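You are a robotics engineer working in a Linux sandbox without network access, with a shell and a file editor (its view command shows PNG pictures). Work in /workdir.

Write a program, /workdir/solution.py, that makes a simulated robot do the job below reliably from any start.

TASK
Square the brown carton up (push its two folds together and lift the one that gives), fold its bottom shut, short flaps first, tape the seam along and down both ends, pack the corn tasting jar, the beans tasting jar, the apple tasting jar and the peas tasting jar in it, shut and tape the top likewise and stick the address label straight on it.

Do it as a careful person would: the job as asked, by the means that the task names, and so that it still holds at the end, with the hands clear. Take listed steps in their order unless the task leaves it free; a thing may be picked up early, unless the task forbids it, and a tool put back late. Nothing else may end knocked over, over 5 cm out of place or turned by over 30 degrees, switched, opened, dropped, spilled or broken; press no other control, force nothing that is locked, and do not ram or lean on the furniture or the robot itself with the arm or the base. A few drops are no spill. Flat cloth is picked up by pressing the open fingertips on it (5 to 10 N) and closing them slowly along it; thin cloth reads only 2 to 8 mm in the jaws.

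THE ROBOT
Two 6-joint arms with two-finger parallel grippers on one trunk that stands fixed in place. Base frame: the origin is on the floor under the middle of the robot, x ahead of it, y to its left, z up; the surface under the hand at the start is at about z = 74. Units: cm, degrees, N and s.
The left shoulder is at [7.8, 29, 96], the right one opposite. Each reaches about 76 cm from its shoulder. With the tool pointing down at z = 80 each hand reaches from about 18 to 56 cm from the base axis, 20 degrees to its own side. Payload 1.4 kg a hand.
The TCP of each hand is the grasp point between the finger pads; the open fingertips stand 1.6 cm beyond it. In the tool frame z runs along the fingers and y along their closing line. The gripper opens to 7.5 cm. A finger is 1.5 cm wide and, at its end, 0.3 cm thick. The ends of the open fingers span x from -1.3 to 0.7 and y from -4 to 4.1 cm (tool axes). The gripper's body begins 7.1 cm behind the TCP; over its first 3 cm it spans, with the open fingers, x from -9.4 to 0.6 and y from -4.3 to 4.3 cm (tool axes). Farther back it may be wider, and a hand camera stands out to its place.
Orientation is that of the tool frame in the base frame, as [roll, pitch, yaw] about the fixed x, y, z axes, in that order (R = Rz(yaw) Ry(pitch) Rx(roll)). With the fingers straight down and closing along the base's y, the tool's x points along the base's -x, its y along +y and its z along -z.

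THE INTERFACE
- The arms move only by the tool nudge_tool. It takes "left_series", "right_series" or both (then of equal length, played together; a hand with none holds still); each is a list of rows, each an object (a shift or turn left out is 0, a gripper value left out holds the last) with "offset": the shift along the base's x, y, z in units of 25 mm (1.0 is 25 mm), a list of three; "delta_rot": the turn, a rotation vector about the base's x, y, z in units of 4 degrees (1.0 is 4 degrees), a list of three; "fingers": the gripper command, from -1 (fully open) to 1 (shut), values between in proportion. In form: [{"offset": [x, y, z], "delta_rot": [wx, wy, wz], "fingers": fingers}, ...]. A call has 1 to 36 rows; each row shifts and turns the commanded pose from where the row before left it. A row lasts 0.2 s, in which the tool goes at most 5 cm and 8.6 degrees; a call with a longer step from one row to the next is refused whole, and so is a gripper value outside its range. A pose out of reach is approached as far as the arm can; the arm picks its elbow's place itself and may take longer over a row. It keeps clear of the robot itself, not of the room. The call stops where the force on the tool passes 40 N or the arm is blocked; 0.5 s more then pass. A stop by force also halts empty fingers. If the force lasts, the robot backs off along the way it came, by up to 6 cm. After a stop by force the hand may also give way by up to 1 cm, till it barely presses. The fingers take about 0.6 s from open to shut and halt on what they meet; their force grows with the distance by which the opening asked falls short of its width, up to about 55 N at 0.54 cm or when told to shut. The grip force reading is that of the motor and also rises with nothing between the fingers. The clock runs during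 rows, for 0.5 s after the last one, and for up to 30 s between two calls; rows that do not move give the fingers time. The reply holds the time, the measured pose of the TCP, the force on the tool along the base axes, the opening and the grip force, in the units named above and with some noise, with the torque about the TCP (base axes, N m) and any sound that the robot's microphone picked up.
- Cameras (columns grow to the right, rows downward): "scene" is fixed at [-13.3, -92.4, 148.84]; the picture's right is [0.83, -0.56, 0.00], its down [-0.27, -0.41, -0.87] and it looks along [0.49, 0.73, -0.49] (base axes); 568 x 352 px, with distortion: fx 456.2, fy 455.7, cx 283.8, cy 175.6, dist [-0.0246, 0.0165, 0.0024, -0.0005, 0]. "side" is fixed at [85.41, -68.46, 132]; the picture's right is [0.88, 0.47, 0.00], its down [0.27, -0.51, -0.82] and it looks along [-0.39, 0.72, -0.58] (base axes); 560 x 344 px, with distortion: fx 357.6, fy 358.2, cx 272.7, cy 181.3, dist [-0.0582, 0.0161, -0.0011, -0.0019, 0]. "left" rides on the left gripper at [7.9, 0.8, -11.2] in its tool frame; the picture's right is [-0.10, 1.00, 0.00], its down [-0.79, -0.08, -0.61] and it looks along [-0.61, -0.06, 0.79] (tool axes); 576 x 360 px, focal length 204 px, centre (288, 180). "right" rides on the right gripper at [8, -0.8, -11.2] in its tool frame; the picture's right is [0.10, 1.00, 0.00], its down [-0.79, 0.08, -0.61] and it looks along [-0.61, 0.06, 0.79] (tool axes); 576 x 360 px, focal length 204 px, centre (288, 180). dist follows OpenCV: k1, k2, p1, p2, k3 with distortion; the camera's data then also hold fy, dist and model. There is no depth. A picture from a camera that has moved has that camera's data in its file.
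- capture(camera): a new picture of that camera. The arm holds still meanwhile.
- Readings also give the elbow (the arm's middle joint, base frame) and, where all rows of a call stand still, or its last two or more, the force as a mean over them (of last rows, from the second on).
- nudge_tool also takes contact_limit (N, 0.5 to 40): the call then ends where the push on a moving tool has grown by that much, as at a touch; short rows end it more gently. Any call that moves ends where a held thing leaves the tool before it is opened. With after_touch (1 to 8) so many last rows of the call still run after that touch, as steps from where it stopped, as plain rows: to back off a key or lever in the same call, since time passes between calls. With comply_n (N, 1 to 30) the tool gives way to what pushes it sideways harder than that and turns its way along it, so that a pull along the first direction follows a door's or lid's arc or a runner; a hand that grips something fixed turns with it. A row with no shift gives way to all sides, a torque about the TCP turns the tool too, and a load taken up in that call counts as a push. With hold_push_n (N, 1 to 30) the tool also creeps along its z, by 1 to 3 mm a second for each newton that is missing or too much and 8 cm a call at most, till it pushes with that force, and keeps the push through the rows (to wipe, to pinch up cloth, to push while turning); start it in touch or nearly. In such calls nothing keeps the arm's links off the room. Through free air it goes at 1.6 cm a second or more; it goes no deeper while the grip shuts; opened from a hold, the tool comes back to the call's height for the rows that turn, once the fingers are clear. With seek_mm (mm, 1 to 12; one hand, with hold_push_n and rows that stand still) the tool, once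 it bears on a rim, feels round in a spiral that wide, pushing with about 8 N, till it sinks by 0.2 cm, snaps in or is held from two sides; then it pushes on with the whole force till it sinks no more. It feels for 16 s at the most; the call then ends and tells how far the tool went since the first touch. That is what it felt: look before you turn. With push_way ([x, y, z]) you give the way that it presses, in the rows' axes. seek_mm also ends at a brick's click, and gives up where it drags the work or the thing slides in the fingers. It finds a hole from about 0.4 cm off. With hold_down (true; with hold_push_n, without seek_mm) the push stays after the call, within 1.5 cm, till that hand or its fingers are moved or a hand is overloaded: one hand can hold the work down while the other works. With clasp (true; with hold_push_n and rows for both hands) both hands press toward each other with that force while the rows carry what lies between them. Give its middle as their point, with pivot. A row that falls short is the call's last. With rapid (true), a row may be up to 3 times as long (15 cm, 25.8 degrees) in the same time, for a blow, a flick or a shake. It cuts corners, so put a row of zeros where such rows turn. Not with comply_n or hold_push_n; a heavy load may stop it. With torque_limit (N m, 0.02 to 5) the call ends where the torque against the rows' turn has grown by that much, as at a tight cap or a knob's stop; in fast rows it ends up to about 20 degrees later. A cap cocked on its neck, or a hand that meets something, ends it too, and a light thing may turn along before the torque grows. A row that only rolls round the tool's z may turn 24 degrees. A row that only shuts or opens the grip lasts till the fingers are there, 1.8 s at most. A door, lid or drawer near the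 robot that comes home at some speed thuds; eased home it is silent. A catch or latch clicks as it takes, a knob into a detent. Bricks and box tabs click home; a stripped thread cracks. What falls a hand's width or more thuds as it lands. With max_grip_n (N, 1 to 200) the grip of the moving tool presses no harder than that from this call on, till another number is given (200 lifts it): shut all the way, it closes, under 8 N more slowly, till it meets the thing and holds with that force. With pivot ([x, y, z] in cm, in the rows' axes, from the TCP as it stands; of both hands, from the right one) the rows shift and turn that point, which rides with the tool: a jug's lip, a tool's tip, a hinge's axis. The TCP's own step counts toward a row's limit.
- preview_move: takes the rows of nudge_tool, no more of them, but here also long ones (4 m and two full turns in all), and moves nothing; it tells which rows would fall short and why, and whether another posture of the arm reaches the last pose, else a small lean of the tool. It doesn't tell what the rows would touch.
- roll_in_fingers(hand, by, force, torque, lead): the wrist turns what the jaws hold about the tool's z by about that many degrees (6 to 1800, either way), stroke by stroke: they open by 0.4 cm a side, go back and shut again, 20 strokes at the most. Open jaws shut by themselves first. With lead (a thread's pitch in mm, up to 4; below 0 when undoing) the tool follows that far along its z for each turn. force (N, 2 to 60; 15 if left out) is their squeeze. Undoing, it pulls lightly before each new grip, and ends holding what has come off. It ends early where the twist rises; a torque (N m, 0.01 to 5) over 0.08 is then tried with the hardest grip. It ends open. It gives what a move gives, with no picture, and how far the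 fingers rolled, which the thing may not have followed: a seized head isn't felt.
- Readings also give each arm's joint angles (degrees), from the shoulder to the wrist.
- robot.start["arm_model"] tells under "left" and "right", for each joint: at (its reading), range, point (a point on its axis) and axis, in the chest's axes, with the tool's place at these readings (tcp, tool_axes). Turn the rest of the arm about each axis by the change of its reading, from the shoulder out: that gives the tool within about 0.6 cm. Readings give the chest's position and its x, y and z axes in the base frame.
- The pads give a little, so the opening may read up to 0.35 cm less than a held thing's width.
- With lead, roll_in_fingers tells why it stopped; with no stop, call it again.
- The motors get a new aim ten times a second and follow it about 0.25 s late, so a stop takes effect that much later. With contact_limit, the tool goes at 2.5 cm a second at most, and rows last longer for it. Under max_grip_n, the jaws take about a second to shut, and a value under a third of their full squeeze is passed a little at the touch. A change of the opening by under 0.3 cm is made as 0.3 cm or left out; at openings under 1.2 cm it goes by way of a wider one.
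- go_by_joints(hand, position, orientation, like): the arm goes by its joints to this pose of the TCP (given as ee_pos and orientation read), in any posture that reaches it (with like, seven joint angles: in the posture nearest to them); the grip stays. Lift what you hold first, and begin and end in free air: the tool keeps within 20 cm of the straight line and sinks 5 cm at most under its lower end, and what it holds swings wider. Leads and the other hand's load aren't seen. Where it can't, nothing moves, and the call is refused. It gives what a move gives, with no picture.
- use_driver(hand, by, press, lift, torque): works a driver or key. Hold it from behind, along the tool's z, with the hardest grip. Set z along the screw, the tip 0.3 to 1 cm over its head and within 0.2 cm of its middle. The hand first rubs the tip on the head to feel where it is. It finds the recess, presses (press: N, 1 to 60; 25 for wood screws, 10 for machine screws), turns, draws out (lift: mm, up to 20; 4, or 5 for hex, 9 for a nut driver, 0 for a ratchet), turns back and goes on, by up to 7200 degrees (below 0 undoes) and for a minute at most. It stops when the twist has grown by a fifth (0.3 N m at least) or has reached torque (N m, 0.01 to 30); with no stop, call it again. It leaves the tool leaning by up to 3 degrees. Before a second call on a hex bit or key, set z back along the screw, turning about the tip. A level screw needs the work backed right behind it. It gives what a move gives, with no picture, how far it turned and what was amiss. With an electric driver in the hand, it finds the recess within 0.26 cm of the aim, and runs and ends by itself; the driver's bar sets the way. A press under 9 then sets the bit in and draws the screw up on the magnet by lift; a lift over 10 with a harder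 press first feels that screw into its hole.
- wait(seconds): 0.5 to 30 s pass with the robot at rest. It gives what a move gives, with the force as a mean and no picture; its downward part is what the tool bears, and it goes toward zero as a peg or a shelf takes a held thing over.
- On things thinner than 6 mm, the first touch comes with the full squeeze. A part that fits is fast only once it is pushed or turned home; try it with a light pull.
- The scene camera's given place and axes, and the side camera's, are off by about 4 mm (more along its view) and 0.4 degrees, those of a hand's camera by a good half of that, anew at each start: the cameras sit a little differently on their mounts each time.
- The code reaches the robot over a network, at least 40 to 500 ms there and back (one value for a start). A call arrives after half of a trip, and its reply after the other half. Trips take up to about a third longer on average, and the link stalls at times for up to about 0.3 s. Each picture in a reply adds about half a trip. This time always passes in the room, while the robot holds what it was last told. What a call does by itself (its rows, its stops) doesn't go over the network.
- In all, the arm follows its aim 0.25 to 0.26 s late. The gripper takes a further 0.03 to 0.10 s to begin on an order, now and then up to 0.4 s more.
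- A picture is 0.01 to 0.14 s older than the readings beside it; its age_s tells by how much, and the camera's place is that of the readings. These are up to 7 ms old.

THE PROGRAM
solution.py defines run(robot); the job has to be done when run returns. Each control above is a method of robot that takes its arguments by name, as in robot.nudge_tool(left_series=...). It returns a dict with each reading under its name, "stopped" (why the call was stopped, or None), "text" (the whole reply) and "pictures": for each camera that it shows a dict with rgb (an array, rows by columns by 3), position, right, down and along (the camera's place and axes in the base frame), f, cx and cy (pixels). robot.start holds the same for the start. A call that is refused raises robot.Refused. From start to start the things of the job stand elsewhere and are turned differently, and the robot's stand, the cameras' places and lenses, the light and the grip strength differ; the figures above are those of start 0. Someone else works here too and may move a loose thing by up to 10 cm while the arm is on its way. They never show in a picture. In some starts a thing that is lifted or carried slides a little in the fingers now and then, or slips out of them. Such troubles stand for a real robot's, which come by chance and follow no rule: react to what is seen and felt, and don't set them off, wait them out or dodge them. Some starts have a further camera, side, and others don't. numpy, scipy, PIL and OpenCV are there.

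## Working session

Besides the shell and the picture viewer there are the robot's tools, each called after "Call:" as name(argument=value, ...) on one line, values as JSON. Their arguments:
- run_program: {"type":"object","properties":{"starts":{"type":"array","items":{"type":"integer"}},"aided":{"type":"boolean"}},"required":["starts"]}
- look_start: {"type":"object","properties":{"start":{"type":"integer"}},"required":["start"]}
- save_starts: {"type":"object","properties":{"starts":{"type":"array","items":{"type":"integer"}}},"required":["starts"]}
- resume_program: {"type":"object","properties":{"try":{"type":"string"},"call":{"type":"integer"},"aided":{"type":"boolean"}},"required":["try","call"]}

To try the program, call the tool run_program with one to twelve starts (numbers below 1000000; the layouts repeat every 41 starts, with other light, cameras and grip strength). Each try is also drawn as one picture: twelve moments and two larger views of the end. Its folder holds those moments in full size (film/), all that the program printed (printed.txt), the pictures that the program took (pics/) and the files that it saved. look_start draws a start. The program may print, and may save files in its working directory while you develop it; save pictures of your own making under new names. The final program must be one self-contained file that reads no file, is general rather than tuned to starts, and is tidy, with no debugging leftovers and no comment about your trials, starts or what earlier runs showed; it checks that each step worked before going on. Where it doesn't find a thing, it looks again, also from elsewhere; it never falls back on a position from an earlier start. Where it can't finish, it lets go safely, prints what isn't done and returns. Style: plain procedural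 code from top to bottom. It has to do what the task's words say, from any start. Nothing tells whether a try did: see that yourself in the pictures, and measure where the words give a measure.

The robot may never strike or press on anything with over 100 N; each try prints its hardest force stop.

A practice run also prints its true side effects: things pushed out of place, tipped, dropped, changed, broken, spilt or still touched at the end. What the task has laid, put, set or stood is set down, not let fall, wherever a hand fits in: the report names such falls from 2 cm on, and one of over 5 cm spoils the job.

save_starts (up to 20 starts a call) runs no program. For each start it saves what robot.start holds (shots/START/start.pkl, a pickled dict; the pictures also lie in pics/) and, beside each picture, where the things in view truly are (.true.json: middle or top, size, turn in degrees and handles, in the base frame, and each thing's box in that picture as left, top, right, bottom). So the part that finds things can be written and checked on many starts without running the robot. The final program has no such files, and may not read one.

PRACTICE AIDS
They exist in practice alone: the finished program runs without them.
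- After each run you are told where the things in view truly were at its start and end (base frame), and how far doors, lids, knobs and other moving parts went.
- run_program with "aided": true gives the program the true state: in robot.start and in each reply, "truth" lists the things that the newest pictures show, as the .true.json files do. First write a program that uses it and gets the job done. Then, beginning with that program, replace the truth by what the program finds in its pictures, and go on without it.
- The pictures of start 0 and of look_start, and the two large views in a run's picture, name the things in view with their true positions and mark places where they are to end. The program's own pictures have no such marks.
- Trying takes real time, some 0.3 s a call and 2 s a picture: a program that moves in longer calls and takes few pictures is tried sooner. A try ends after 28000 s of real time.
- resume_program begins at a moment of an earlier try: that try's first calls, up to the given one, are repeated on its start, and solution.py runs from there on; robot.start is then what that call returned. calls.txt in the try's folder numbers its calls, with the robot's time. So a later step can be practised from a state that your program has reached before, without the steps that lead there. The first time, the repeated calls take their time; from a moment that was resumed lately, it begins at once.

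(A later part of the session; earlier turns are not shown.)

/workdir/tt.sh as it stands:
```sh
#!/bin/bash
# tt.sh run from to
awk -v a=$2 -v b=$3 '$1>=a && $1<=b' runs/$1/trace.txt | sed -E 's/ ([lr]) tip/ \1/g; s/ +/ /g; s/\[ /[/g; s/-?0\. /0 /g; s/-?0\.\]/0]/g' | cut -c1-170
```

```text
truly, parts that move: brown carton left wall turns from 90 (shut) to 0 (open) degrees: 2 at the start, 2 to 135 on the way, 90.2 at the end; brown carton left bottom flap turns from 90 (shut) to 0 (open) degrees: 0 at the start, 0 to 105.9 on the way, 89.6 at the end; brown carton front bottom flap turns from 90 (shut) to 0 (open) degrees: 0 at the start, -1.1 to 90.4 on the way, 89.7 at the end; brown carton left top flap turns from 90 (shut) to 0 (open) degrees: 0 at the start, 0 to 3.4 on the way, 0.6 at the end; brown carton front top flap turns from 90 (shut) to 0 (open) degrees: 0 at the start, -76.2 to 1.1 on the way, -41.4 at the end; brown carton back wall turns from 90 (shut) to 0 (open) degrees: 178 at the start, 45 to 178 on the way, 89.8 at the end; brown carton back bottom flap turns from 90 (shut) to 0 (open) degrees: 0 at the start, -20.8 to 90.4 on the way, 90 at the end; brown carton right bottom flap turns from 90 (shut) to 0 (open) degrees: -0 at the start, -0 to 98.1 on the way, 89.6 at the end
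FAILED drawn n485 RuntimeError('the carton does not go where it is drawn') draw_carton:1354

start 87: the program ran to its end; ended at 424 s after 261 calls; force stops 0; side effects: gift back bottom is still touched; gift front bottom is still touched; picture: runs/125_start87/film.png
truly, at the start (base frame, cm): corn tasting jar middle [44.0, 15.4, 77.9], turned -102.0 degrees; brown carton inside top [49.8, -16.5, 81.1], turned -101.0 degrees; beans tasting jar middle [42.1, 6.6, 77.9], turned -102.0 degrees; apple tasting jar middle [52.4, 13.6, 77.9], turned -102.0 degrees; peas tasting jar middle [50.5, 4.8, 77.9], turned -102.0 degrees; address label middle [63.7, 8.4, 81.5], turned -93.0 degrees; tasting jar board middle [47.3, 10.1, 74.4], turned -102.0 degrees; brown carton left bottom flap middle [46.8, -13.1, 74.8], turned to 0.0 degrees (shut 90.0, open 0.0); brown carton front bottom flap middle [45.9, -15.7, 74.2], turned to 0.0 degrees (shut 90.0, open 0.0); brown carton back bottom flap middle [43.2, -28.9, 75.0], turned to 0.0 degrees (shut 90.0, open 0.0); brown carton left wall middle [54.3, -14.6, 74.8], turned to 2.0 degrees (shut 90.0, open 0.0); brown carton right bottom flap middle [43.1, -31.7, 74.4], turned to -0.0 degrees (shut 90.0, open 0.0); brown carton back wall middle [51.1, -30.5, 75.0], turned to 178.0 degrees (shut 90.0, open 0.0); brown carton right wall middle [50.5, -33.2, 74.4], turned to 2.0 degrees (shut 90.0, open 0.0); brown carton left top flap middle [61.7, -16.1, 74.8], turned to 0.0 degrees (shut 90.0, open 0.0); brown carton front top flap middle [61.6, -18.8, 74.2], turned to 0.0 degrees (shut 90.0, open 0.0)
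truly, at the end (base frame, cm): brown carton middle [45.0, -4.4, 85.0], turned -174.0 degrees; corn tasting jar middle [44.0, 15.4, 77.9], turned -102.0 degrees; brown carton inside top [45.7, -11.1, 89.1], turned -174.0 degrees; apple tasting jar middle [52.4, 13.6, 77.9], turned -102.0 degrees; peas tasting jar middle [50.5, 4.8, 77.9], turned -102.0 degrees; address label middle [63.7, 8.4, 81.5], turned -93.0 degrees; brown carton back bottom flap middle [46.0, -14.7, 90.8], turned to 74.3 degrees (shut 90.0, open 0.0); brown carton right bottom flap middle [39.4, -11.8, 89.4], turned to 89.0 degrees (shut 90.0, open 0.0); brown carton front bottom flap middle [45.3, -7.6, 90.2], turned to 81.4 degrees (shut 90.0, open 0.0); brown carton left bottom flap middle [51.9, -10.5, 89.4], turned to 89.1 degrees (shut 90.0, open 0.0); brown carton back wall middle [46.4, -18.2, 85.4], turned to 90.2 degrees (shut 90.0, open 0.0); brown carton right wall middle [36.0, -12.3, 85.2], turned to 89.8 degrees (shut 90.0, open 0.0); brown carton right top flap middle [36.1, -12.5, 77.6], turned to 0.4 degrees (shut 90.0, open 0.0); brown carton back top flap middle [46.4, -18.3, 77.4], turned to 1.5 degrees (shut 90.0, open 0.0); red tape gun middle [51.2, -36.7, 76.9], turned 4.0 degrees; tasting jar board middle [47.3, 10.1, 74.4], turned -102.0 degrees
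truly, parts that move: brown carton left bottom flap turns from 90 (shut) to 0 (open) degrees: 0 at the start, 0 to 109.4 on the way, 89.1 at the end; brown carton front bottom flap turns from 90 (shut) to 0 (open) degrees: 0 at the start, 0 to 90.4 on the way, 81.4 at the end; brown carton back bottom flap turns from 90 (shut) to 0 (open) degrees: 0 at the start, -8.8 to 90.4 on the way, 74.3 at the end; brown carton left wall turns from 90 (shut) to 0 (open) degrees: 2 at the start, 2 to 135 on the way, 89.8 at the end; brown carton right bottom flap turns from 90 (shut) to 0 (open) degrees: -0 at the start, -0 to 101.3 on the way, 89 at the end; brown carton back wall turns from 90 (shut) to 0 (open) degrees: 178 at the start, 45 to 178 on the way, 90.2 at the end; brown carton right wall turns from 90 (shut) to 0 (open) degrees: 2 at the start, 2 to 135 on the way, 89.8 at the end; brown carton left top flap turns from 90 (shut) to 0 (open) degrees: 0 at the start, 0 to 0.7 on the way, 0.5 at the end
FAILED taped n257 RuntimeError('a move was cut short') tape_seam:1857 run_tape:1804 travel:424

start 101: the program ran to its end; ended at 776 s after 356 calls; force stops 0; side effects: none; picture: runs/125_start101/film.png
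truly, at the start (base frame, cm): brown carton middle [38.2, -24.7, 74.2], turned -99.0 degrees; corn tasting jar middle [27.3, 8.1, 77.9], turned 7.0 degrees; brown carton inside top [34.2, -24.1, 81.1], turned -99.0 degrees; beans tasting jar middle [36.3, 9.2, 77.9], turned 7.0 degrees; apple tasting jar middle [26.3, 16.6, 77.9], turned 7.0 degrees; peas tasting jar middle [35.2, 17.8, 77.9], turned 7.0 degrees; address label middle [47.4, -0.9, 81.5], turned -83.0 degrees; brown carton left bottom flap middle [31.1, -20.7, 74.8], turned to 0.0 degrees (shut 90.0, open 0.0); brown carton left wall middle [38.6, -22.0, 74.8], turned to 2.0 degrees (shut 90.0, open 0.0); brown carton front bottom flap middle [30.3, -23.4, 74.2], turned to 0.0 degrees (shut 90.0, open 0.0); tasting jar board middle [31.3, 12.9, 74.4], turned 7.0 degrees; brown carton left top flap middle [46.1, -23.3, 74.8], turned to 0.0 degrees (shut 90.0, open 0.0); brown carton front top flap middle [46.1, -26.0, 74.2], turned to 0.0 degrees (shut 90.0, open 0.0); brown carton back bottom flap middle [28.0, -36.7, 75.0], turned to 0.0 degrees (shut 90.0, open 0.0); brown carton back wall middle [35.9, -38.0, 75.0], turned to 178.0 degrees (shut 90.0, open 0.0); brown carton right bottom flap middle [28.0, -39.5, 74.4], turned to -0.0 degrees (shut 90.0, open 0.0)
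truly, at the end (base frame, cm): brown carton middle [48.4, -9.9, 85.4], turned 176.0 degrees; corn tasting jar middle [27.3, 8.1, 77.9], turned 7.0 degrees; brown carton inside top [47.9, -16.8, 89.4], turned 176.0 degrees; beans tasting jar middle [36.3, 9.2, 77.9], turned 7.0 degrees; apple tasting jar middle [26.3, 16.6, 77.9], turned 7.0 degrees; peas tasting jar middle [35.2, 17.8, 77.9], turned 7.0 degrees; address label middle [47.5, -0.9, 81.5], turned -83.0 degrees; brown carton right bottom flap middle [41.7, -16.3, 89.6], turned to 90.0 degrees (shut 90.0, open 0.0); brown carton right wall middle [38.2, -16.1, 85.4], turned to 89.9 degrees (shut 90.0, open 0.0); brown carton front bottom flap middle [48.1, -13.3, 89.9], turned to 90.4 degrees (shut 90.0, open 0.0); brown carton back bottom flap middle [47.6, -20.3, 89.9], turned to 90.3 degrees (shut 90.0, open 0.0); brown carton back wall middle [47.4, -23.7, 85.4], turned to 90.1 degrees (shut 90.0, open 0.0); brown carton right top flap middle [38.2, -16.1, 77.8], turned to 0.0 degrees (shut 90.0, open 0.0); brown carton front top flap middle [48.4, -9.9, 77.4], turned to 0.9 degrees (shut 90.0, open 0.0); brown carton back top flap middle [47.4, -23.7, 77.4], turned to -0.6 degrees (shut 90.0, open 0.0); tasting jar board middle [31.3, 12.9, 74.4], turned 7.0 degrees
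truly, parts that move: brown carton left bottom flap turns from 90 (shut) to 0 (open) degrees: 0 at the start, -0.1 to 104.4 on the way, 90 at the end; brown carton left wall turns from 90 (shut) to 0 (open) degrees: 2 at the start, 2 to 135 on the way, 89.9 at the end; brown carton front bottom flap turns from 90 (shut) to 0 (open) degrees: 0 at the start, 0 to 90.4 on the way, 90.4 at the end; brown carton left top flap turns from 90 (shut) to 0 (open) degrees: 0 at the start, 0 to 10.2 on the way, 1.2 at the end; brown carton front top flap turns from 90 (shut) to 0 (open) degrees: 0 at the start, -0.8 to 1.7 on the way, 0.9 at the end; brown carton back bottom flap turns from 90 (shut) to 0 (open) degrees: 0 at the start, -22.7 to 90.4 on the way, 90.3 at the end; brown carton back wall turns from 90 (shut) to 0 (open) degrees: 178 at the start, 45 to 178 on the way, 90.1 at the end; brown carton right bottom flap turns from 90 (shut) to 0 (open) degrees: -0 at the start, -0 to 97.5 on the way, 90 at the end
FAILED taped n352 RuntimeError('the seam is not taped') tape_seam:1861

start 103: the program ran to its end; ended at 1066 s after 589 calls; force stops 0; side effects: none; picture: runs/125_start103/film.png
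truly, at the start (base frame, cm): corn tasting jar middle [35.7, 5.9, 77.9], turned -99.0 degrees; brown carton inside top [44.8, -22.8, 81.1], turned -123.0 degrees; beans tasting jar middle [34.4, -3.0, 77.9], turned -99.0 degrees; apple tasting jar middle [44.2, 4.6, 77.9], turned -99.0 degrees; peas tasting jar middle [42.9, -4.3, 77.9], turned -99.0 degrees; address label middle [54.8, 2.1, 81.5], turned -86.0 degrees; tasting jar board middle [39.3, 0.8, 74.4], turned -99.0 degrees; brown carton back bottom flap middle [34.1, -31.9, 75.0], turned to 0.0 degrees (shut 90.0, open 0.0); brown carton right bottom flap middle [32.9, -34.5, 74.4], turned to -0.0 degrees (shut 90.0, open 0.0); brown carton front bottom flap middle [41.4, -20.6, 74.2], turned to 0.0 degrees (shut 90.0, open 0.0); brown carton left bottom flap middle [43.3, -18.5, 74.8], turned to 0.0 degrees (shut 90.0, open 0.0); brown carton back wall middle [40.8, -36.3, 75.0], turned to 178.0 degrees (shut 90.0, open 0.0); brown carton right wall middle [39.3, -38.6, 74.4], turned to 2.0 degrees (shut 90.0, open 0.0); brown carton left wall middle [49.7, -22.7, 74.8], turned to 2.0 degrees (shut 90.0, open 0.0); brown carton back top flap middle [47.5, -40.7, 75.0], turned to 0.0 degrees (shut 90.0, open 0.0); brown carton right top flap middle [45.7, -42.8, 74.4], turned to -0.0 degrees (shut 90.0, open 0.0)
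truly, at the end (base frame, cm): brown carton middle [48.8, -11.7, 78.7], turned 0.0 degrees; address label middle [50.6, -17.2, 83.5], turned -89.0 degrees; brown carton left top flap middle [42.6, -18.7, 82.9], turned to 90.0 degrees (shut 90.0, open 0.0); brown carton back top flap middle [48.9, -22.1, 83.3], turned to 90.3 degrees (shut 90.0, open 0.0); brown carton front top flap middle [48.8, -15.1, 83.3], turned to 90.3 degrees (shut 90.0, open 0.0); brown carton left wall middle [39.1, -18.7, 78.7], turned to 89.8 degrees (shut 90.0, open 0.0); brown carton back wall middle [48.9, -25.5, 78.7], turned to 90.2 degrees (shut 90.0, open 0.0); brown carton right top flap middle [55.1, -18.6, 82.9], turned to 90.0 degrees (shut 90.0, open 0.0); brown carton right wall middle [58.5, -18.5, 78.7], turned to 89.8 degrees (shut 90.0, open 0.0); tasting jar board middle [39.3, 0.9, 74.4], turned -99.0 degrees; red tape gun middle [44.6, -57.7, 76.9], turned 3.0 degrees; label feeder middle [58.1, 2.3, 77.7], turned -86.0 degrees; black hose plug middle [61.8, 23.1, 75.6], turned 31.0 degrees; yellow hose plug middle [62.1, 26.9, 75.6], turned -18.0 degrees; black hose plug middle [61.5, 19.3, 75.6], turned -42.0 degrees; yellow hose plug middle [62.5, 30.6, 75.6], turned 8.0 degrees
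truly, parts that move: brown carton back bottom flap turns from 90 (shut) to 0 (open) degrees: 0 at the start, -22.9 to 90.4 on the way, 90 at the end; brown carton right bottom flap turns from 90 (shut) to 0 (open) degrees: -0 at the start, -0 to 107.2 on the way, 89.7 at the end; brown carton front bottom flap turns from 90 (shut) to 0 (open) degrees: 0 at the start, 0 to 90.4 on the way, 90 at the end; brown carton left bottom flap turns from 90 (shut) to 0 (open) degrees: 0 at the start, 0 to 101.4 on the way, 89.6 at the end; brown carton back wall turns from 90 (shut) to 0 (open) degrees: 178 at the start, 45 to 178 on the way, 90.2 at the end; brown carton right wall turns from 90 (shut) to 0 (open) degrees: 2 at the start, 2 to 135 on the way, 89.8 at the end; brown carton left wall turns from 90 (shut) to 0 (open) degrees: 2 at the start, 2 to 135 on the way, 89.8 at the end; brown carton back top flap turns from 90 (shut) to 0 (open) degrees: 0 at the start, -1.9 to 90.4 on the way, 90.3 at the end
done

start 116: the program ran to its end; ended at 693 s after 360 calls; force stops 0; side effects: none; picture: runs/125_start116/film.png
truly, at the start (base frame, cm): brown carton middle [42.6, -27.8, 74.2], turned -17.0 degrees; corn tasting jar middle [38.7, 8.9, 77.9], turned -101.0 degrees; brown carton inside top [41.4, -31.6, 81.1], turned -17.0 degrees; beans tasting jar middle [36.9, 0.1, 77.9], turned -101.0 degrees; apple tasting jar middle [47.1, 7.2, 77.9], turned -101.0 degrees; peas tasting jar middle [45.3, -1.6, 77.9], turned -101.0 degrees; address label middle [58.6, 5.7, 81.5], turned -110.0 degrees; tasting jar board middle [42.0, 3.6, 74.4], turned -101.0 degrees; brown carton left top flap middle [42.2, -19.7, 74.8], turned to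 0.0 degrees (shut 90.0, open 0.0); brown carton left wall middle [39.9, -27.0, 74.8], turned to 2.0 degrees (shut 90.0, open 0.0); brown carton front top flap middle [45.0, -20.2, 74.2], turned to 0.0 degrees (shut 90.0, open 0.0); brown carton left bottom flap middle [37.7, -34.3, 74.8], turned to 0.0 degrees (shut 90.0, open 0.0); brown carton front bottom flap middle [40.2, -35.5, 74.2], turned to 0.0 degrees (shut 90.0, open 0.0); label feeder middle [61.7, 4.5, 77.7], turned -110.0 degrees; brown carton back top flap middle [57.8, -24.2, 75.0], turned to 0.0 degrees (shut 90.0, open 0.0); black hose plug middle [63.4, 19.2, 75.6], turned -40.0 degrees
truly, at the end (base frame, cm): brown carton middle [46.2, -23.2, 78.7], turned -175.0 degrees; corn tasting jar middle [38.9, 9.4, 77.9], turned -107.0 degrees; beans tasting jar middle [48.7, -12.8, 77.8], turned -171.0 degrees; apple tasting jar middle [47.1, 7.3, 77.9], turned -101.0 degrees; peas tasting jar middle [45.3, -1.5, 77.9], turned -101.0 degrees; address label middle [58.6, 5.7, 81.5], turned -110.0 degrees; tasting jar board middle [42.0, 3.8, 74.4], turned -101.0 degrees; brown carton back top flap middle [44.9, -9.4, 86.7], turned to -0.1 degrees (shut 90.0, open 0.0); brown carton back wall middle [44.9, -9.4, 78.7], turned to 90.2 degrees (shut 90.0, open 0.0); brown carton right top flap middle [35.7, -17.2, 86.4], turned to -2.4 degrees (shut 90.0, open 0.0); label feeder middle [61.7, 4.5, 77.7], turned -110.0 degrees; brown carton back bottom flap middle [45.2, -12.8, 74.2], turned to 90.2 degrees (shut 90.0, open 0.0); brown carton right wall middle [35.9, -17.2, 78.7], turned to 89.8 degrees (shut 90.0, open 0.0); brown carton right bottom flap middle [39.3, -16.9, 74.6], turned to 89.9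 degrees (shut 90.0, open 0.0); brown carton left top flap middle [55.1, -15.4, 86.4], turned to 1.3 degrees (shut 90.0, open 0.0); black hose plug middle [63.4, 19.2, 75.6], turned -40.0 degrees
truly, parts that move: brown carton left top flap turns from 90 (shut) to 0 (open) degrees: 0 at the start, 0 to 1.4 on the way, 1.3 at the end; brown carton left wall turns from 90 (shut) to 0 (open) degrees: 2 at the start, 2 to 135 on the way, 89.8 at the end; brown carton front top flap turns from 90 (shut) to 0 (open) degrees: 0 at the start, -0.5 to 1.7 on the way, 0.6 at the end; brown carton left bottom flap turns from 90 (shut) to 0 (open) degrees: 0 at the start, 0 to 106.2 on the way, 89.9 at the end; brown carton front bottom flap turns from 90 (shut) to 0 (open) degrees: 0 at the start, 0 to 90.4 on the way, 90.2 at the end; brown carton back top flap turns from 90 (shut) to 0 (open) degrees: 0 at the start, -0.4 to 1.1 on the way, -0.1 at the end; brown carton back bottom flap turns from 90 (shut) to 0 (open) degrees: 0 at the start, -20 to 90.4 on the way, 90.2 at the end; brown carton back wall turns from 90 (shut) to 0 (open) degrees: 178 at the start, 45 to 178 on the way, 90.2 at the end
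FAILED beans n356 RuntimeError('a move was cut short') pack_jar:1969 approach:997 travel:424

start 118: the program ran to its end; ended at 882 s after 540 calls; force stops 0; side effects: none; picture: runs/125_start118/film.png
truly, at the start (base frame, cm): brown carton middle [46.2, -9.0, 74.2], turned 15.0 degrees; corn tasting jar middle [37.4, 24.8, 77.9], turned 8.0 degrees; brown carton inside top [47.2, -12.8, 81.1], turned 15.0 degrees; beans tasting jar middle [46.4, 26.1, 77.9], turned 8.0 degrees; apple tasting jar middle [36.2, 33.3, 77.9], turned 8.0 degrees; peas tasting jar middle [45.1, 34.6, 77.9], turned 8.0 degrees; address label middle [58.7, 23.4, 81.5], turned -69.0 degrees; tasting jar board middle [41.3, 29.7, 74.4], turned 8.0 degrees; brown carton left top flap middle [41.6, -2.3, 74.8], turned to 0.0 degrees (shut 90.0, open 0.0); brown carton front top flap middle [44.2, -1.2, 74.2], turned to 0.0 degrees (shut 90.0, open 0.0); brown carton left wall middle [43.5, -9.7, 74.8], turned to 2.0 degrees (shut 90.0, open 0.0); brown carton left bottom flap middle [45.5, -17.0, 74.8], turned to 0.0 degrees (shut 90.0, open 0.0); brown carton front bottom flap middle [48.2, -16.7, 74.2], turned to 0.0 degrees (shut 90.0, open 0.0); label feeder middle [61.8, 24.6, 77.7], turned -69.0 degrees; brown carton back top flap middle [57.2, 2.2, 75.0], turned to 0.0 degrees (shut 90.0, open 0.0); black hose plug middle [59.1, 39.6, 75.6], turned -34.0 degrees
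truly, at the end (base frame, cm): brown carton middle [43.8, -10.0, 78.7], turned 8.0 degrees; corn tasting jar middle [48.0, -13.1, 77.8], turned 125.0 degrees; brown carton inside top [44.8, -16.9, 74.8], turned 8.0 degrees; beans tasting jar middle [40.3, -14.0, 77.8], turned -119.0 degrees; apple tasting jar middle [48.3, -19.4, 77.8], turned 5.0 degrees; peas tasting jar middle [40.9, -20.5, 77.8], turned 5.0 degrees; address label middle [58.7, 23.4, 81.5], turned -69.0 degrees; brown carton front top flap middle [43.8, -10.0, 86.7], turned to 0.4 degrees (shut 90.0, open 0.0); brown carton left top flap middle [34.9, -18.3, 86.4], turned to -1.5 degrees (shut 90.0, open 0.0); brown carton left wall middle [35.0, -18.3, 78.7], turned to 91.9 degrees (shut 90.0, open 0.0); brown carton back top flap middle [45.6, -25.2, 86.4], turned to -24.4 degrees (shut 90.0, open 0.0); brown carton right top flap middle [54.1, -15.5, 86.4], turned to 0.4 degrees (shut 90.0, open 0.0); brown carton left bottom flap middle [38.4, -17.9, 74.5], turned to 89.7 degrees (shut 90.0, open 0.0); brown carton front bottom flap middle [44.3, -13.4, 74.2], turned to 90.1 degrees (shut 90.0, open 0.0); brown carton back wall middle [45.3, -23.8, 78.7], turned to 88.1 degrees (shut 90.0, open 0.0); brown carton right wall middle [54.1, -15.5, 78.7], turned to 91.9 degrees (shut 90.0, open 0.0)
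truly, parts that move: brown carton left top flap turns from 90 (shut) to 0 (open) degrees: 0 at the start, -5 to 2.7 on the way, -1.5 at the end; brown carton front top flap turns from 90 (shut) to 0 (open) degrees: 0 at the start, -1.6 to 3 on the way, 0.4 at the end; brown carton left wall turns from 90 (shut) to 0 (open) degrees: 2 at the start, 2 to 135 on the way, 91.9 at the end; brown carton left bottom flap turns from 90 (shut) to 0 (open) degrees: 0 at the start, -2 to 98.6 on the way, 89.7 at the end; brown carton front bottom flap turns from 90 (shut) to 0 (open) degrees: 0 at the start, -0.1 to 90.4 on the way, 90.1 at the end; brown carton back top flap turns from 90 (shut) to 0 (open) degrees: 0 at the start, -41.3 to 0 on the way, -24.4 at the end; brown carton back wall turns from 90 (shut) to 0 (open) degrees: 178 at the start, 45 to 178 on the way, 88.1 at the end; brown carton back bottom flap turns from 90 (shut) to 0 (open) degrees: 0 at the start, -7.9 to 90.4 on the way, 90.1 at the end
FAILED drawn n536 RuntimeError('the carton does not go where it is drawn') draw_carton:1354

start 119: the program ran to its end; ended at 305 s after 170 calls; force stops 0; side effects: none; picture: runs/125_start119/film.png
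truly, at the start (base frame, cm): brown carton middle [50.7, -20.1, 74.2], turned -106.0 degrees; corn tasting jar middle [49.9, -1.9, 77.9], turned 85.0 degrees; brown carton inside top [46.9, -19.0, 81.1], turned -106.0 degrees; beans tasting jar middle [50.7, 7.1, 77.9], turned 85.0 degrees; apple tasting jar middle [41.4, -1.1, 77.9], turned 85.0 degrees; peas tasting jar middle [42.2, 7.8, 77.9], turned 85.0 degrees; address label middle [62.8, 5.0, 81.5], turned -99.0 degrees; brown carton front bottom flap middle [43.0, -17.9, 74.2], turned to 0.0 degrees (shut 90.0, open 0.0); brown carton left bottom flap middle [44.2, -15.4, 74.8], turned to 0.0 degrees (shut 90.0, open 0.0); brown carton back bottom flap middle [39.3, -30.9, 75.0], turned to 0.0 degrees (shut 90.0, open 0.0); brown carton right bottom flap middle [38.9, -33.6, 74.4], turned to -0.0 degrees (shut 90.0, open 0.0); brown carton left wall middle [51.5, -17.5, 74.8], turned to 2.0 degrees (shut 90.0, open 0.0); brown carton back wall middle [47.0, -33.1, 75.0], turned to 178.0 degrees (shut 90.0, open 0.0); tasting jar board middle [46.1, 3.0, 74.4], turned 85.0 degrees; brown carton right wall middle [46.2, -35.8, 74.4], turned to 2.0 degrees (shut 90.0, open 0.0); brown carton left top flap middle [58.8, -19.6, 74.8], turned to 0.0 degrees (shut 90.0, open 0.0)
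truly, at the end (base frame, cm): brown carton middle [41.5, -11.3, 85.4], turned 163.0 degrees; corn tasting jar middle [49.9, -1.9, 77.9], turned 85.0 degrees; apple tasting jar middle [41.4, -1.1, 77.9], turned 85.0 degrees; address label middle [62.8, 5.0, 81.5], turned -99.0 degrees; brown carton right bottom flap middle [33.0, -16.1, 91.1], turned to 62.6 degrees (shut 90.0, open 0.0); brown carton right wall middle [30.1, -15.1, 85.4], turned to 88.5 degrees (shut 90.0, open 0.0); brown carton back bottom flap middle [37.1, -24.9, 93.3], turned to -6.6 degrees (shut 90.0, open 0.0); brown carton front bottom flap middle [41.5, -11.5, 93.4], turned to 1.5 degrees (shut 90.0, open 0.0); brown carton back wall middle [37.2, -24.5, 85.3], turned to 91.5 degrees (shut 90.0, open 0.0); brown carton left bottom flap middle [47.6, -20.5, 92.8], turned to 17.3 degrees (shut 90.0, open 0.0); brown carton right top flap middle [30.0, -15.1, 77.7], turned to -1.4 degrees (shut 90.0, open 0.0); brown carton back top flap middle [37.4, -23.9, 77.4], turned to 9.6 degrees (shut 90.0, open 0.0); brown carton left wall middle [48.6, -20.7, 85.4], turned to 88.5 degrees (shut 90.0, open 0.0); brown carton front top flap middle [41.5, -11.4, 77.4], turned to 1.2 degrees (shut 90.0, open 0.0); brown carton left top flap middle [48.5, -20.7, 77.7], turned to 1.4 degrees (shut 90.0, open 0.0); red tape gun middle [47.8, -54.5, 76.9], turned -20.0 degrees
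truly, parts that move: brown carton front bottom flap turns from 90 (shut) to 0 (open) degrees: 0 at the start, -1.6 to 2.8 on the way, 1.5 at the end; brown carton left bottom flap turns from 90 (shut) to 0 (open) degrees: 0 at the start, 0 to 20.5 on the way, 17.3 at the end; brown carton back bottom flap turns from 90 (shut) to 0 (open) degrees: 0 at the start, -21.2 to 0 on the way, -6.6 at the end; brown carton right bottom flap turns from 90 (shut) to 0 (open) degrees: -0 at the start, -0 to 104.2 on the way, 62.6 at the end; brown carton left wall turns from 90 (shut) to 0 (open) degrees: 2 at the start, 2 to 135 on the way, 88.5 at the end; brown carton back wall turns from 90 (shut) to 0 (open) degrees: 178 at the start, 45 to 178 on the way, 91.5 at the end; brown carton right wall turns from 90 (shut) to 0 (open) degrees: 2 at the start, 2 to 135 on the way, 88.5 at the end; brown carton left top flap turns from 90 (shut) to 0 (open) degrees: 0 at the start, 0 to 1.4 on the way, 1.4 at the end
FAILED folded n166 RuntimeError("a place is out of the left hand's reach") fold_long_flaps:1535 crease_long_flap:1513 approach:997 travel:412

start 92: the program ran to its end; ended at 273 s after 161 calls; force stops 0; side effects: none; picture: runs/125_start92/film.png
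truly, at the start (base frame, cm): corn tasting jar middle [47.4, 24.9, 77.9], turned 179.0 degrees; brown carton inside top [47.1, -10.5, 81.1], turned -142.0 degrees; beans tasting jar middle [38.4, 25.1, 77.9], turned 179.0 degrees; apple tasting jar middle [47.2, 16.3, 77.9], turned 179.0 degrees; peas tasting jar middle [38.2, 16.5, 77.9], turned 179.0 degrees; address label middle [56.2, 12.1, 81.5], turned -97.0 degrees; brown carton back bottom flap middle [34.0, -15.6, 75.0], turned to 0.0 degrees (shut 90.0, open 0.0); brown carton front bottom flap middle [44.6, -7.3, 74.2], turned to 0.0 degrees (shut 90.0, open 0.0); brown carton back wall middle [38.9, -21.9, 75.0], turned to 178.0 degrees (shut 90.0, open 0.0); brown carton left bottom flap middle [47.0, -5.9, 74.8], turned to 0.0 degrees (shut 90.0, open 0.0); tasting jar board middle [42.8, 20.7, 74.4], turned 179.0 degrees; brown carton left wall middle [51.7, -11.9, 74.8], turned to 2.0 degrees (shut 90.0, open 0.0); brown carton back top flap middle [43.9, -28.2, 75.0], turned to 0.0 degrees (shut 90.0, open 0.0); brown carton right top flap middle [41.5, -29.6, 74.4], turned to -0.0 degrees (shut 90.0, open 0.0); brown carton front top flap middle [54.5, -19.9, 74.2], turned to 0.0 degrees (shut 90.0, open 0.0); brown carton left top flap middle [56.4, -17.9, 74.8], turned to 0.0 degrees (shut 90.0, open 0.0)
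truly, at the end (base frame, cm): brown carton middle [41.0, -5.0, 85.4], turned -166.0 degrees; corn tasting jar middle [47.4, 24.9, 77.9], turned 179.0 degrees; beans tasting jar middle [38.4, 25.1, 77.9], turned 179.0 degrees; apple tasting jar middle [47.2, 16.3, 77.9], turned 179.0 degrees; address label middle [56.2, 12.1, 81.5], turned -97.0 degrees; brown carton front bottom flap middle [41.0, -5.1, 93.4], turned to 1.4 degrees (shut 90.0, open 0.0); brown carton right bottom flap middle [36.0, -13.4, 91.3], turned to 60.0 degrees (shut 90.0, open 0.0); brown carton right wall middle [33.1, -14.1, 85.4], turned to 88.6 degrees (shut 90.0, open 0.0); brown carton back bottom flap middle [44.0, -18.5, 93.4], turned to -0.2 degrees (shut 90.0, open 0.0); brown carton left bottom flap middle [50.0, -9.8, 92.4], turned to 34.2 degrees (shut 90.0, open 0.0); brown carton back wall middle [44.0, -18.5, 85.4], turned to 91.4 degrees (shut 90.0, open 0.0); brown carton left wall middle [51.9, -9.4, 85.4], turned to 88.6 degrees (shut 90.0, open 0.0); brown carton front top flap middle [41.0, -5.0, 77.4], turned to 0.9 degrees (shut 90.0, open 0.0); brown carton right top flap middle [33.0, -14.1, 77.8], turned to -1.0 degrees (shut 90.0, open 0.0); brown carton back top flap middle [44.0, -18.3, 77.4], turned to 3.8 degrees (shut 90.0, open 0.0); red tape gun middle [41.2, -52.9, 76.9], turned 4.0 degrees
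truly, parts that move: brown carton back bottom flap turns from 90 (shut) to 0 (open) degrees: 0 at the start, -8.6 to 0 on the way, -0.2 at the end; brown carton front bottom flap turns from 90 (shut) to 0 (open) degrees: 0 at the start, 0 to 5.5 on the way, 1.4 at the end; brown carton back wall turns from 90 (shut) to 0 (open) degrees: 178 at the start, 45 to 178 on the way, 91.4 at the end; brown carton left bottom flap turns from 90 (shut) to 0 (open) degrees: 0 at the start, 0 to 34.2 on the way, 34.2 at the end; brown carton left wall turns from 90 (shut) to 0 (open) degrees: 2 at the start, 2 to 135 on the way, 88.6 at the end; brown carton back top flap turns from 90 (shut) to 0 (open) degrees: 0 at the start, -0.1 to 15.8 on the way, 3.8 at the end; brown carton right top flap turns from 90 (shut) to 0 (open) degrees: -0 at the start, -1 to -0 on the way, -1 at the end; brown carton front top flap turns from 90 (shut) to 0 (open) degrees: 0 at the start, 0 to 1.4 on the way, 0.9 at the end
FAILED folded n157 RuntimeError("a place is out of the left hand's reach") fold_long_flaps:1535 crease_long_flap:1513 approach:997 travel:412
```

```bash
cd /workdir; for s in 119 92; do echo $s; sed -n '/== stood/,$p' runs/125_start$s/log.txt | cut -c1-110 | head -7; n=$(grep '== stood' runs/125_start$s/log.txt | sed -E 's/.* n([0-9]+).*/\1/'); ./tt.sh 125_start$s $n 999 | grep -v -e travel | cut -c1-150 | head -9; done; grep -B1 '== stood' runs/125_start*/log.txt | grep see | cut -c15-110;  grep -A1 '== stood' runs/125_start*/log.txt | grep see | cut -c15-110
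```

```text
119
== stood n110 t196
see 0.40 n125 t220 est 48.0 -21.7 y-30 s88 46 -1 3 -4 | true d1.2 -0.1 0.0 r0 0 0 s89 15 0 1 -6
see 0.30 n134 t246 est 48.0 -21.6 y-32 s91 49 -1 105 -6 | true d1.3 0.1 0.1 r0 0 0 s91 15 0 102 -6
== short n137 t260
see 0.36 n146 t268 est 39.7 -16.7 y-43 s89 81 -1 82 -6 | true d1.3 -0.1 0.1 r0 0 1 s86 18 -2 63 -7
see 0.40 n151 t276 est 40.0 -16.7 y-42 s87 70 -2 81 -3 | true d1.0 -0.1 0.1 r0 0 0 s86 18 -2 63 -7
see 0.39 n166 t301 est 38.2 -17.8 y-17 s89 82 22 85 -6 | true d1.1 -0.1 0.0 r0 0 0 s88 17 2 63 -7
112 crease_far_flap l[37.4 -15.4 91.3] d[0.2 -0.3 0.8] F[-1 2 0] T[0 0 0] w4.5
114 crease_far_flap r[53. -24.1 96.5] d[1.1 -0.6 1.2] F[1 -2 11] T[-0.2 -0.3 -0.1] w7.5
115 push_backed r[45.4 -20 88.9] d[-0.3 0 -0.2] F[2 0 0] T[0 0.1 0 ] w7.5 l[37.7 -15.3 91.3] d[0.5 -0.3 0.7] F[-1 0 -1] T[0 0 0] w4.5
116 crease_far_flap r[51.6 -23.6 95.2] d[-0.2 -0.1 0.1] F[-5 0 -2] T[0 0 0] w7.5
117 crease_far_flap l[35.6 -14.3 91.8] d[0 -0.2 -0.2] F[0 -2 0] T[0 0 0] w4.5
127 push_near_flap r[54.9 -26. 88.8] d[0.2 -0.5 -0.2] F[1 -1 5] T[-0.1 0 0 ] w4.3
129 push_backed l[42.3 -18.4 89.9] d[0 -0.1 -0.3] F[1 -1 5] T[0 0 0] w1.5 r[55. -25.8 88.8] d[0.3 -0.3 -0.2] F[4 0 4] T[-0.1 0 0 ] w4.3
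130 push_near_flap r[56.5 -26.4 98.4] d[-0.1 0.1 0.1] F[4 0 1] T[0 0.1 0 ] w5.6
135 fold_short_flaps r[47. -24.9 89.1] d[0.5 -0.5 -0.3] F[0 -1 0] T[0 -0.1 0 ] w7.5
92
== stood n110 t180
see 0.39 n121 t198 est 44.5 -11.6 y-28 s88 51 -1 -2 3 | true d0.9 0.2 0.1 r0 0 0 s88 14 0 2 0
see 0.39 n130 t219 est 44.8 -12.0 y-28 s86 61 -1 88 4 | true d0.9 0.2 0.1 r0 0 1 s87 12 0 91 0
== short n133 t233
see 0.38 n138 t235 est 44.7 -11.8 y-28 s87 91 2 91 1 | true d0.9 -0.0 0.1 r0 0 1 s87 34 0 98 0
see 0.36 n157 t264 est 41.4 -11.5 y13 s89 83 29 85 0 | true d1.1 -0.2 0.1 r0 0 1 s88 34 1 60 0
FAILED folded n157 RuntimeError("a place is out of the left hand's reach") fold_long_flaps:1535 crease_long_fl
112 crease_far_flap l[34. -5.2 91.7] d[0.7 -0.5 1.1] F[-1 2 1] T[0 0 0] w4.5
114 crease_far_flap r[48.8 -13.5 96.1] d[0.8 -0.1 0.8] F[3 -1 10] T[-0.2 -0.3 0 ] w7.5
115 push_backed r[41.4 -9.7 88.9] d[-0.3 0 -0.2] F[0 0 1] T[0 0 0] w7.5 l[34. -5.2 91.7] d[0.7 -0.5 1.1] F[0 0 2] T[0 0 0] w4.5
116 crease_far_flap r[47.8 -13.2 95.3] d[0 0.2 0.1] F[-4 -1 -1] T[0 0 0] w7.5
117 crease_far_flap l[31.8 -3.9 92.2] d[0.1 -0.1 0.2] F[0 -2 0] T[0 0 0] w4.5
123 push_near_flap r[51.4 -15.2 88.6] d[0.2 -0.1 -0.4] F[3 1 3] T[0 0 0] w4.3
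125 push_backed l[38.8 -8.5 90.5] d[0.2 -0.1 0.3] F[0 0 6] T[0 0 0] w1.5 r[51.6 -15.3 88.5] d[0.4 -0.2 -0.5] F[-1 -1 -1] T[0 0 0] w4.3
126 push_near_flap r[53.3 -15.9 98.2] d[0.2 0.1 -0.1] F[-1 0 -1] T[0 0 0] w5.6
131 fold_short_flaps r[43.2 -14.2 89.1] d[-0.2 0.2 -0.3] F[-1 2 3] T[-0.2 -0.1 0 ] w7.5
101/log.txt-see 0.41 n110 t225 est 45.4 -18.7 y-31 s95 5 6 -4 -9 | true d0.4 -0.4 0.1 r0 0 1 s88
103/log.txt-see 0.46 n110 t194 est 45.9 -22.6 y-29 s87 1 -5 -1 0 | true d-0.0 0.2 0.1 r0 0 0 s86
116/log.txt-see 0.38 n114 t217 est 45.1 -19.3 y-30 s89 -2 -1 -1 -8 | true d0.6 -0.1 0.1 r0 0 1 s
118/log.txt-see 0.48 n122 t201 est 42.3 -10.5 y-28 s85 -2 -2 -2 -1 | true d-0.2 0.4 0.1 r0 0 0 s
119/log.txt-see 0.46 n109 t194 est 45.6 -20.0 y-30 s90 2 1 3 -3 | true d1.0 -0.0 0.1 r0 0 1 s90 
82/log.txt-see 0.51 n95 t179 est 44.1 -9.1 y-29 s88 1 0 2 -1 | true d0.3 -0.2 0.1 r0 0 0 s89 0 0
83/log.txt-see 0.40 n123 t214 est 42.7 -9.9 y-32 s79 5 6 3 -6 | true d0.8 -0.5 0.1 r0 0 1 s78 0 
85/log.txt-see 0.45 n110 t229 est 43.7 -13.2 y-30 s88 3 -3 1 -5 | true d0.1 0.3 0.1 r0 0 0 s88 0
87/log.txt-see 0.42 n141 t229 est 47.5 -11.7 y-32 s92 0 -3 4 3 | true d0.4 0.0 0.1 r0 0 3 s90 0 
92/log.txt-see 0.41 n109 t178 est 41.6 -9.8 y-31 s90 1 -6 3 3 | true d1.1 -0.0 0.1 r0 0 2 s89 0 
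101/log.txt-see 0.40 n122 t249 est 45.4 -18.9 y-29 s88 48 2 3 -6 | true d-0.1 -0.2 0.1 r0 0 0 s8
103/log.txt-see 0.39 n123 t217 est 46.2 -22.7 y-25 s86 46 -7 -3 2 | true d0.1 0.4 0.1 r0 0 0 s87
116/log.txt-see 0.39 n130 t245 est 45.2 -19.3 y-26 s88 50 1 2 -6 | true d0.5 -0.1 0.0 r0 0 -2 s8
118/log.txt-see 0.45 n134 t222 est 42.4 -10.6 y-25 s87 45 -3 -1 3 | true d-0.1 0.5 0.1 r0 0 1 s8
119/log.txt-see 0.40 n125 t220 est 48.0 -21.7 y-30 s88 46 -1 3 -4 | true d1.2 -0.1 0.0 r0 0 0 s8
82/log.txt-see 0.48 n107 t203 est 44.5 -9.5 y-28 s89 47 -1 0 0 | true d0.3 -0.0 0.1 r0 0 0 s89 4
83/log.txt-see 0.42 n135 t234 est 43.2 -9.9 y-26 s86 46 1 -2 -6 | true d0.7 -0.4 0.1 r0 0 -1 s86
85/log.txt-see 0.44 n122 t252 est 44.1 -13.2 y-27 s87 47 -3 -1 -3 | true d0.2 0.3 0.1 r0 0 0 s87
87/log.txt-see 0.38 n153 t248 est 48.3 -12.4 y-31 s87 46 -2 -4 1 | true d0.3 -0.0 0.1 r0 0 2 s87
92/log.txt-see 0.39 n121 t198 est 44.5 -11.6 y-28 s88 51 -1 -2 3 | true d0.9 0.2 0.1 r0 0 0 s88 
```

```bash
cd /workdir && tail -5 runs/125_start87/log.txt | cut -c1-250; grep -e shown -e NOTE runs/125_start101/log.txt | cut -c1-120; tail -6 runs/125_start116/log.txt | cut -c1-200; ./tt.sh 125_start116 350 360; ./tt.sh 125_start82 440 470 | grep -v travel | head; grep -h "^shown" runs/125_start{82,83,85,103,116,118}/log.txt | tr '\n' ' '
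```

```text
see 0.43 n254 t412 est 45.0 -10.8 y6 s93 86 53 87 54 | true d0.7 -0.4 -0.1 r-2 0 -1 s89 87 51 87 51
  STOP 257 stopped in row 8 (right hand): the held thing left the tool; the commanded pose 
FAILED taped n257 RuntimeError('a move was cut short') tape_seam:1857 run_tape:1804 travel:424
== failed n257 t422
end n261 t422 est 45.0 -10.8 y6 s93 90 90 90 90 | true d0.7 -0.5 -0.1 r-2 0 -1 s89 89 81 89 74
  NOTE 255 heard: snap
shown [1.25 0.   0.   0.   0.   0.  ]
shown [1.26 1.3  1.31 1.28 1.19 1.23]
shown [ 1.4   1.44  0.   -0.   -0.   -0.  ]
shown [1.25 1.31 1.31 1.28 1.31 1.26]
shown [1.36 1.43 0.   0.   0.   0.  ]
shown [1.3  1.21 1.3  1.29 1.32 1.24]
  NOTE 331 heard: snap
shown [1.35 0.   0.   0.   0.   0.  ]
shown [1.27 1.31 1.29 1.21 1.31 1.29]
shown [ 1.39  1.43 -0.   -0.   -0.   -0.  ]
shown [1.34 1.33 1.34 1.36 1.35 1.32]
shown [1.39 1.43 0.   0.   0.   0.  ]
shown [1.35 1.34 1.34 1.36 1.35 1.32]
see 0.41 n348 t677 est 45.1 -16.0 y5 s89 1 3 -4 -2 | true d0.5 -0.3 0.0 r0 0 0 s89 1 0 -2 1
== corn n349 t679
  STOP 356 stopped in row 1 (right hand): the held thing left the tool; the commanded pose 
FAILED beans n356 RuntimeError('a move was cut short') pack_jar:1969 approach:997 travel:424
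== failed n356 t691
end n360 t691 est 45.1 -16.0 y5 s89 1 3 -4 -2 | true d0.5 -0.3 0.0 r0 0 0 s89 1 0 -2 ?
350 travel r[37.8 9.4 85.9] d[-0.3 0 0.2] F[1 1 0] T[0 0 0] w7.5
351 settle jar 1 [38.2 9.2 0 ] 0.55
352 travel r[37.8 9.5 85.9] d[-0.3 0.1 0.2] F[-2 -2 0] T[0 0 0] w7.5
353 take_jar r[37.7 9.4 78.3] d[-0.3 0.1 0.1] F[-2 -3 0] T[0 0 0] w7.5
354 set_jaws r[37.7 9.3 78.2] d[-0.2 0 0 ] F[-2 -3 0] T[0 0 0] w5.0
355 take_jar r[37.9 9.5 85.7] d[-0.2 0.1 0 ] F[3 3 1] T[0 0 0] w5.1
356 travel r[38.1 9. 86.3] d[0 0 0] F[0 0 0] T[0 0 0] w0.0
440 draw_carton r[46. -21.6 85. ] d[0 0.6 0.4] F[-1 2 6] T[-0.1 0 0 ] w4.0
441 set_jaws r[46. -21.8 84.5] d[0 0.5 -0.2] F[-1 0 0] T[0 0 0] w0.0
442 draw_carton r[41. -15.3 84.4] d[0 0.3 -0.2] F[-1 -1 0] T[0.1 0 0 ] w0.0
443 set_jaws r[41. -15.3 84.5] d[0 0.2 -0.2] F[-1 0 -1] T[0 0 0] w3.0
444 draw_carton r[41. -15.4 91.4] d[0 0.2 -0.3] F[0 0 -1] T[0 0 0] w3.0
455 draw_carton r[45.9 -21.6 85.1] d[-0.1 0.6 0.4] F[1 1 6] T[-0.1 0 0 ] w4.0
456 set_jaws r[45.9 -21.8 84.5] d[-0.1 0.4 -0.2] F[0 0 -1] T[0 0 0] w0.0
457 draw_carton r[41. -15.2 84.5] d[0 0.3 -0.2] F[1 0 -1] T[0 0 0] w0.0
458 set_jaws r[41. -15.3 84.5] d[0 0.3 -0.2] F[0 0 -1] T[0 0 0] w3.0
459 draw_carton r[41. -15.3 91.4] d[-0.1 0.2 -0.3] F[0 0 -1] T[0 0 0] w3.0
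shown [1.42 1.39 1.43 1.42 1.43 1.43] shown [1.19 1.26 1.22 1.17 1.24 1.25] shown [1.35 1.38 1.42 1.41 1.47 1.47] shown [1.53 1.52 1.51 1.4  1.32 1.4 ] shown [1.41 1.39 1.45 1.47 1.42 1.4 ] shown [1.37 1.27 1.35 1.34 1.33 1.37] shown [1.44 1.69 1.45 1.38 1.4  1.42] shown [1.03 1.04 1.   0.9  1.01 1.07] shown [1.48 1.41 1.34 1.32 1.37 1.4 ] shown [1.36 1.26 1.33 1.39 1.44 1.36] shown [1.37 1.4  1.41 1.4  1.42 1.46] shown [1.38 1.36 1.39 1.38 1.4  1.42] shown [1.46 1.52 1.48 1.45 1.4  1.39] shown [1.22 1.25 1.28 1.2  1.21 1.18] 
```

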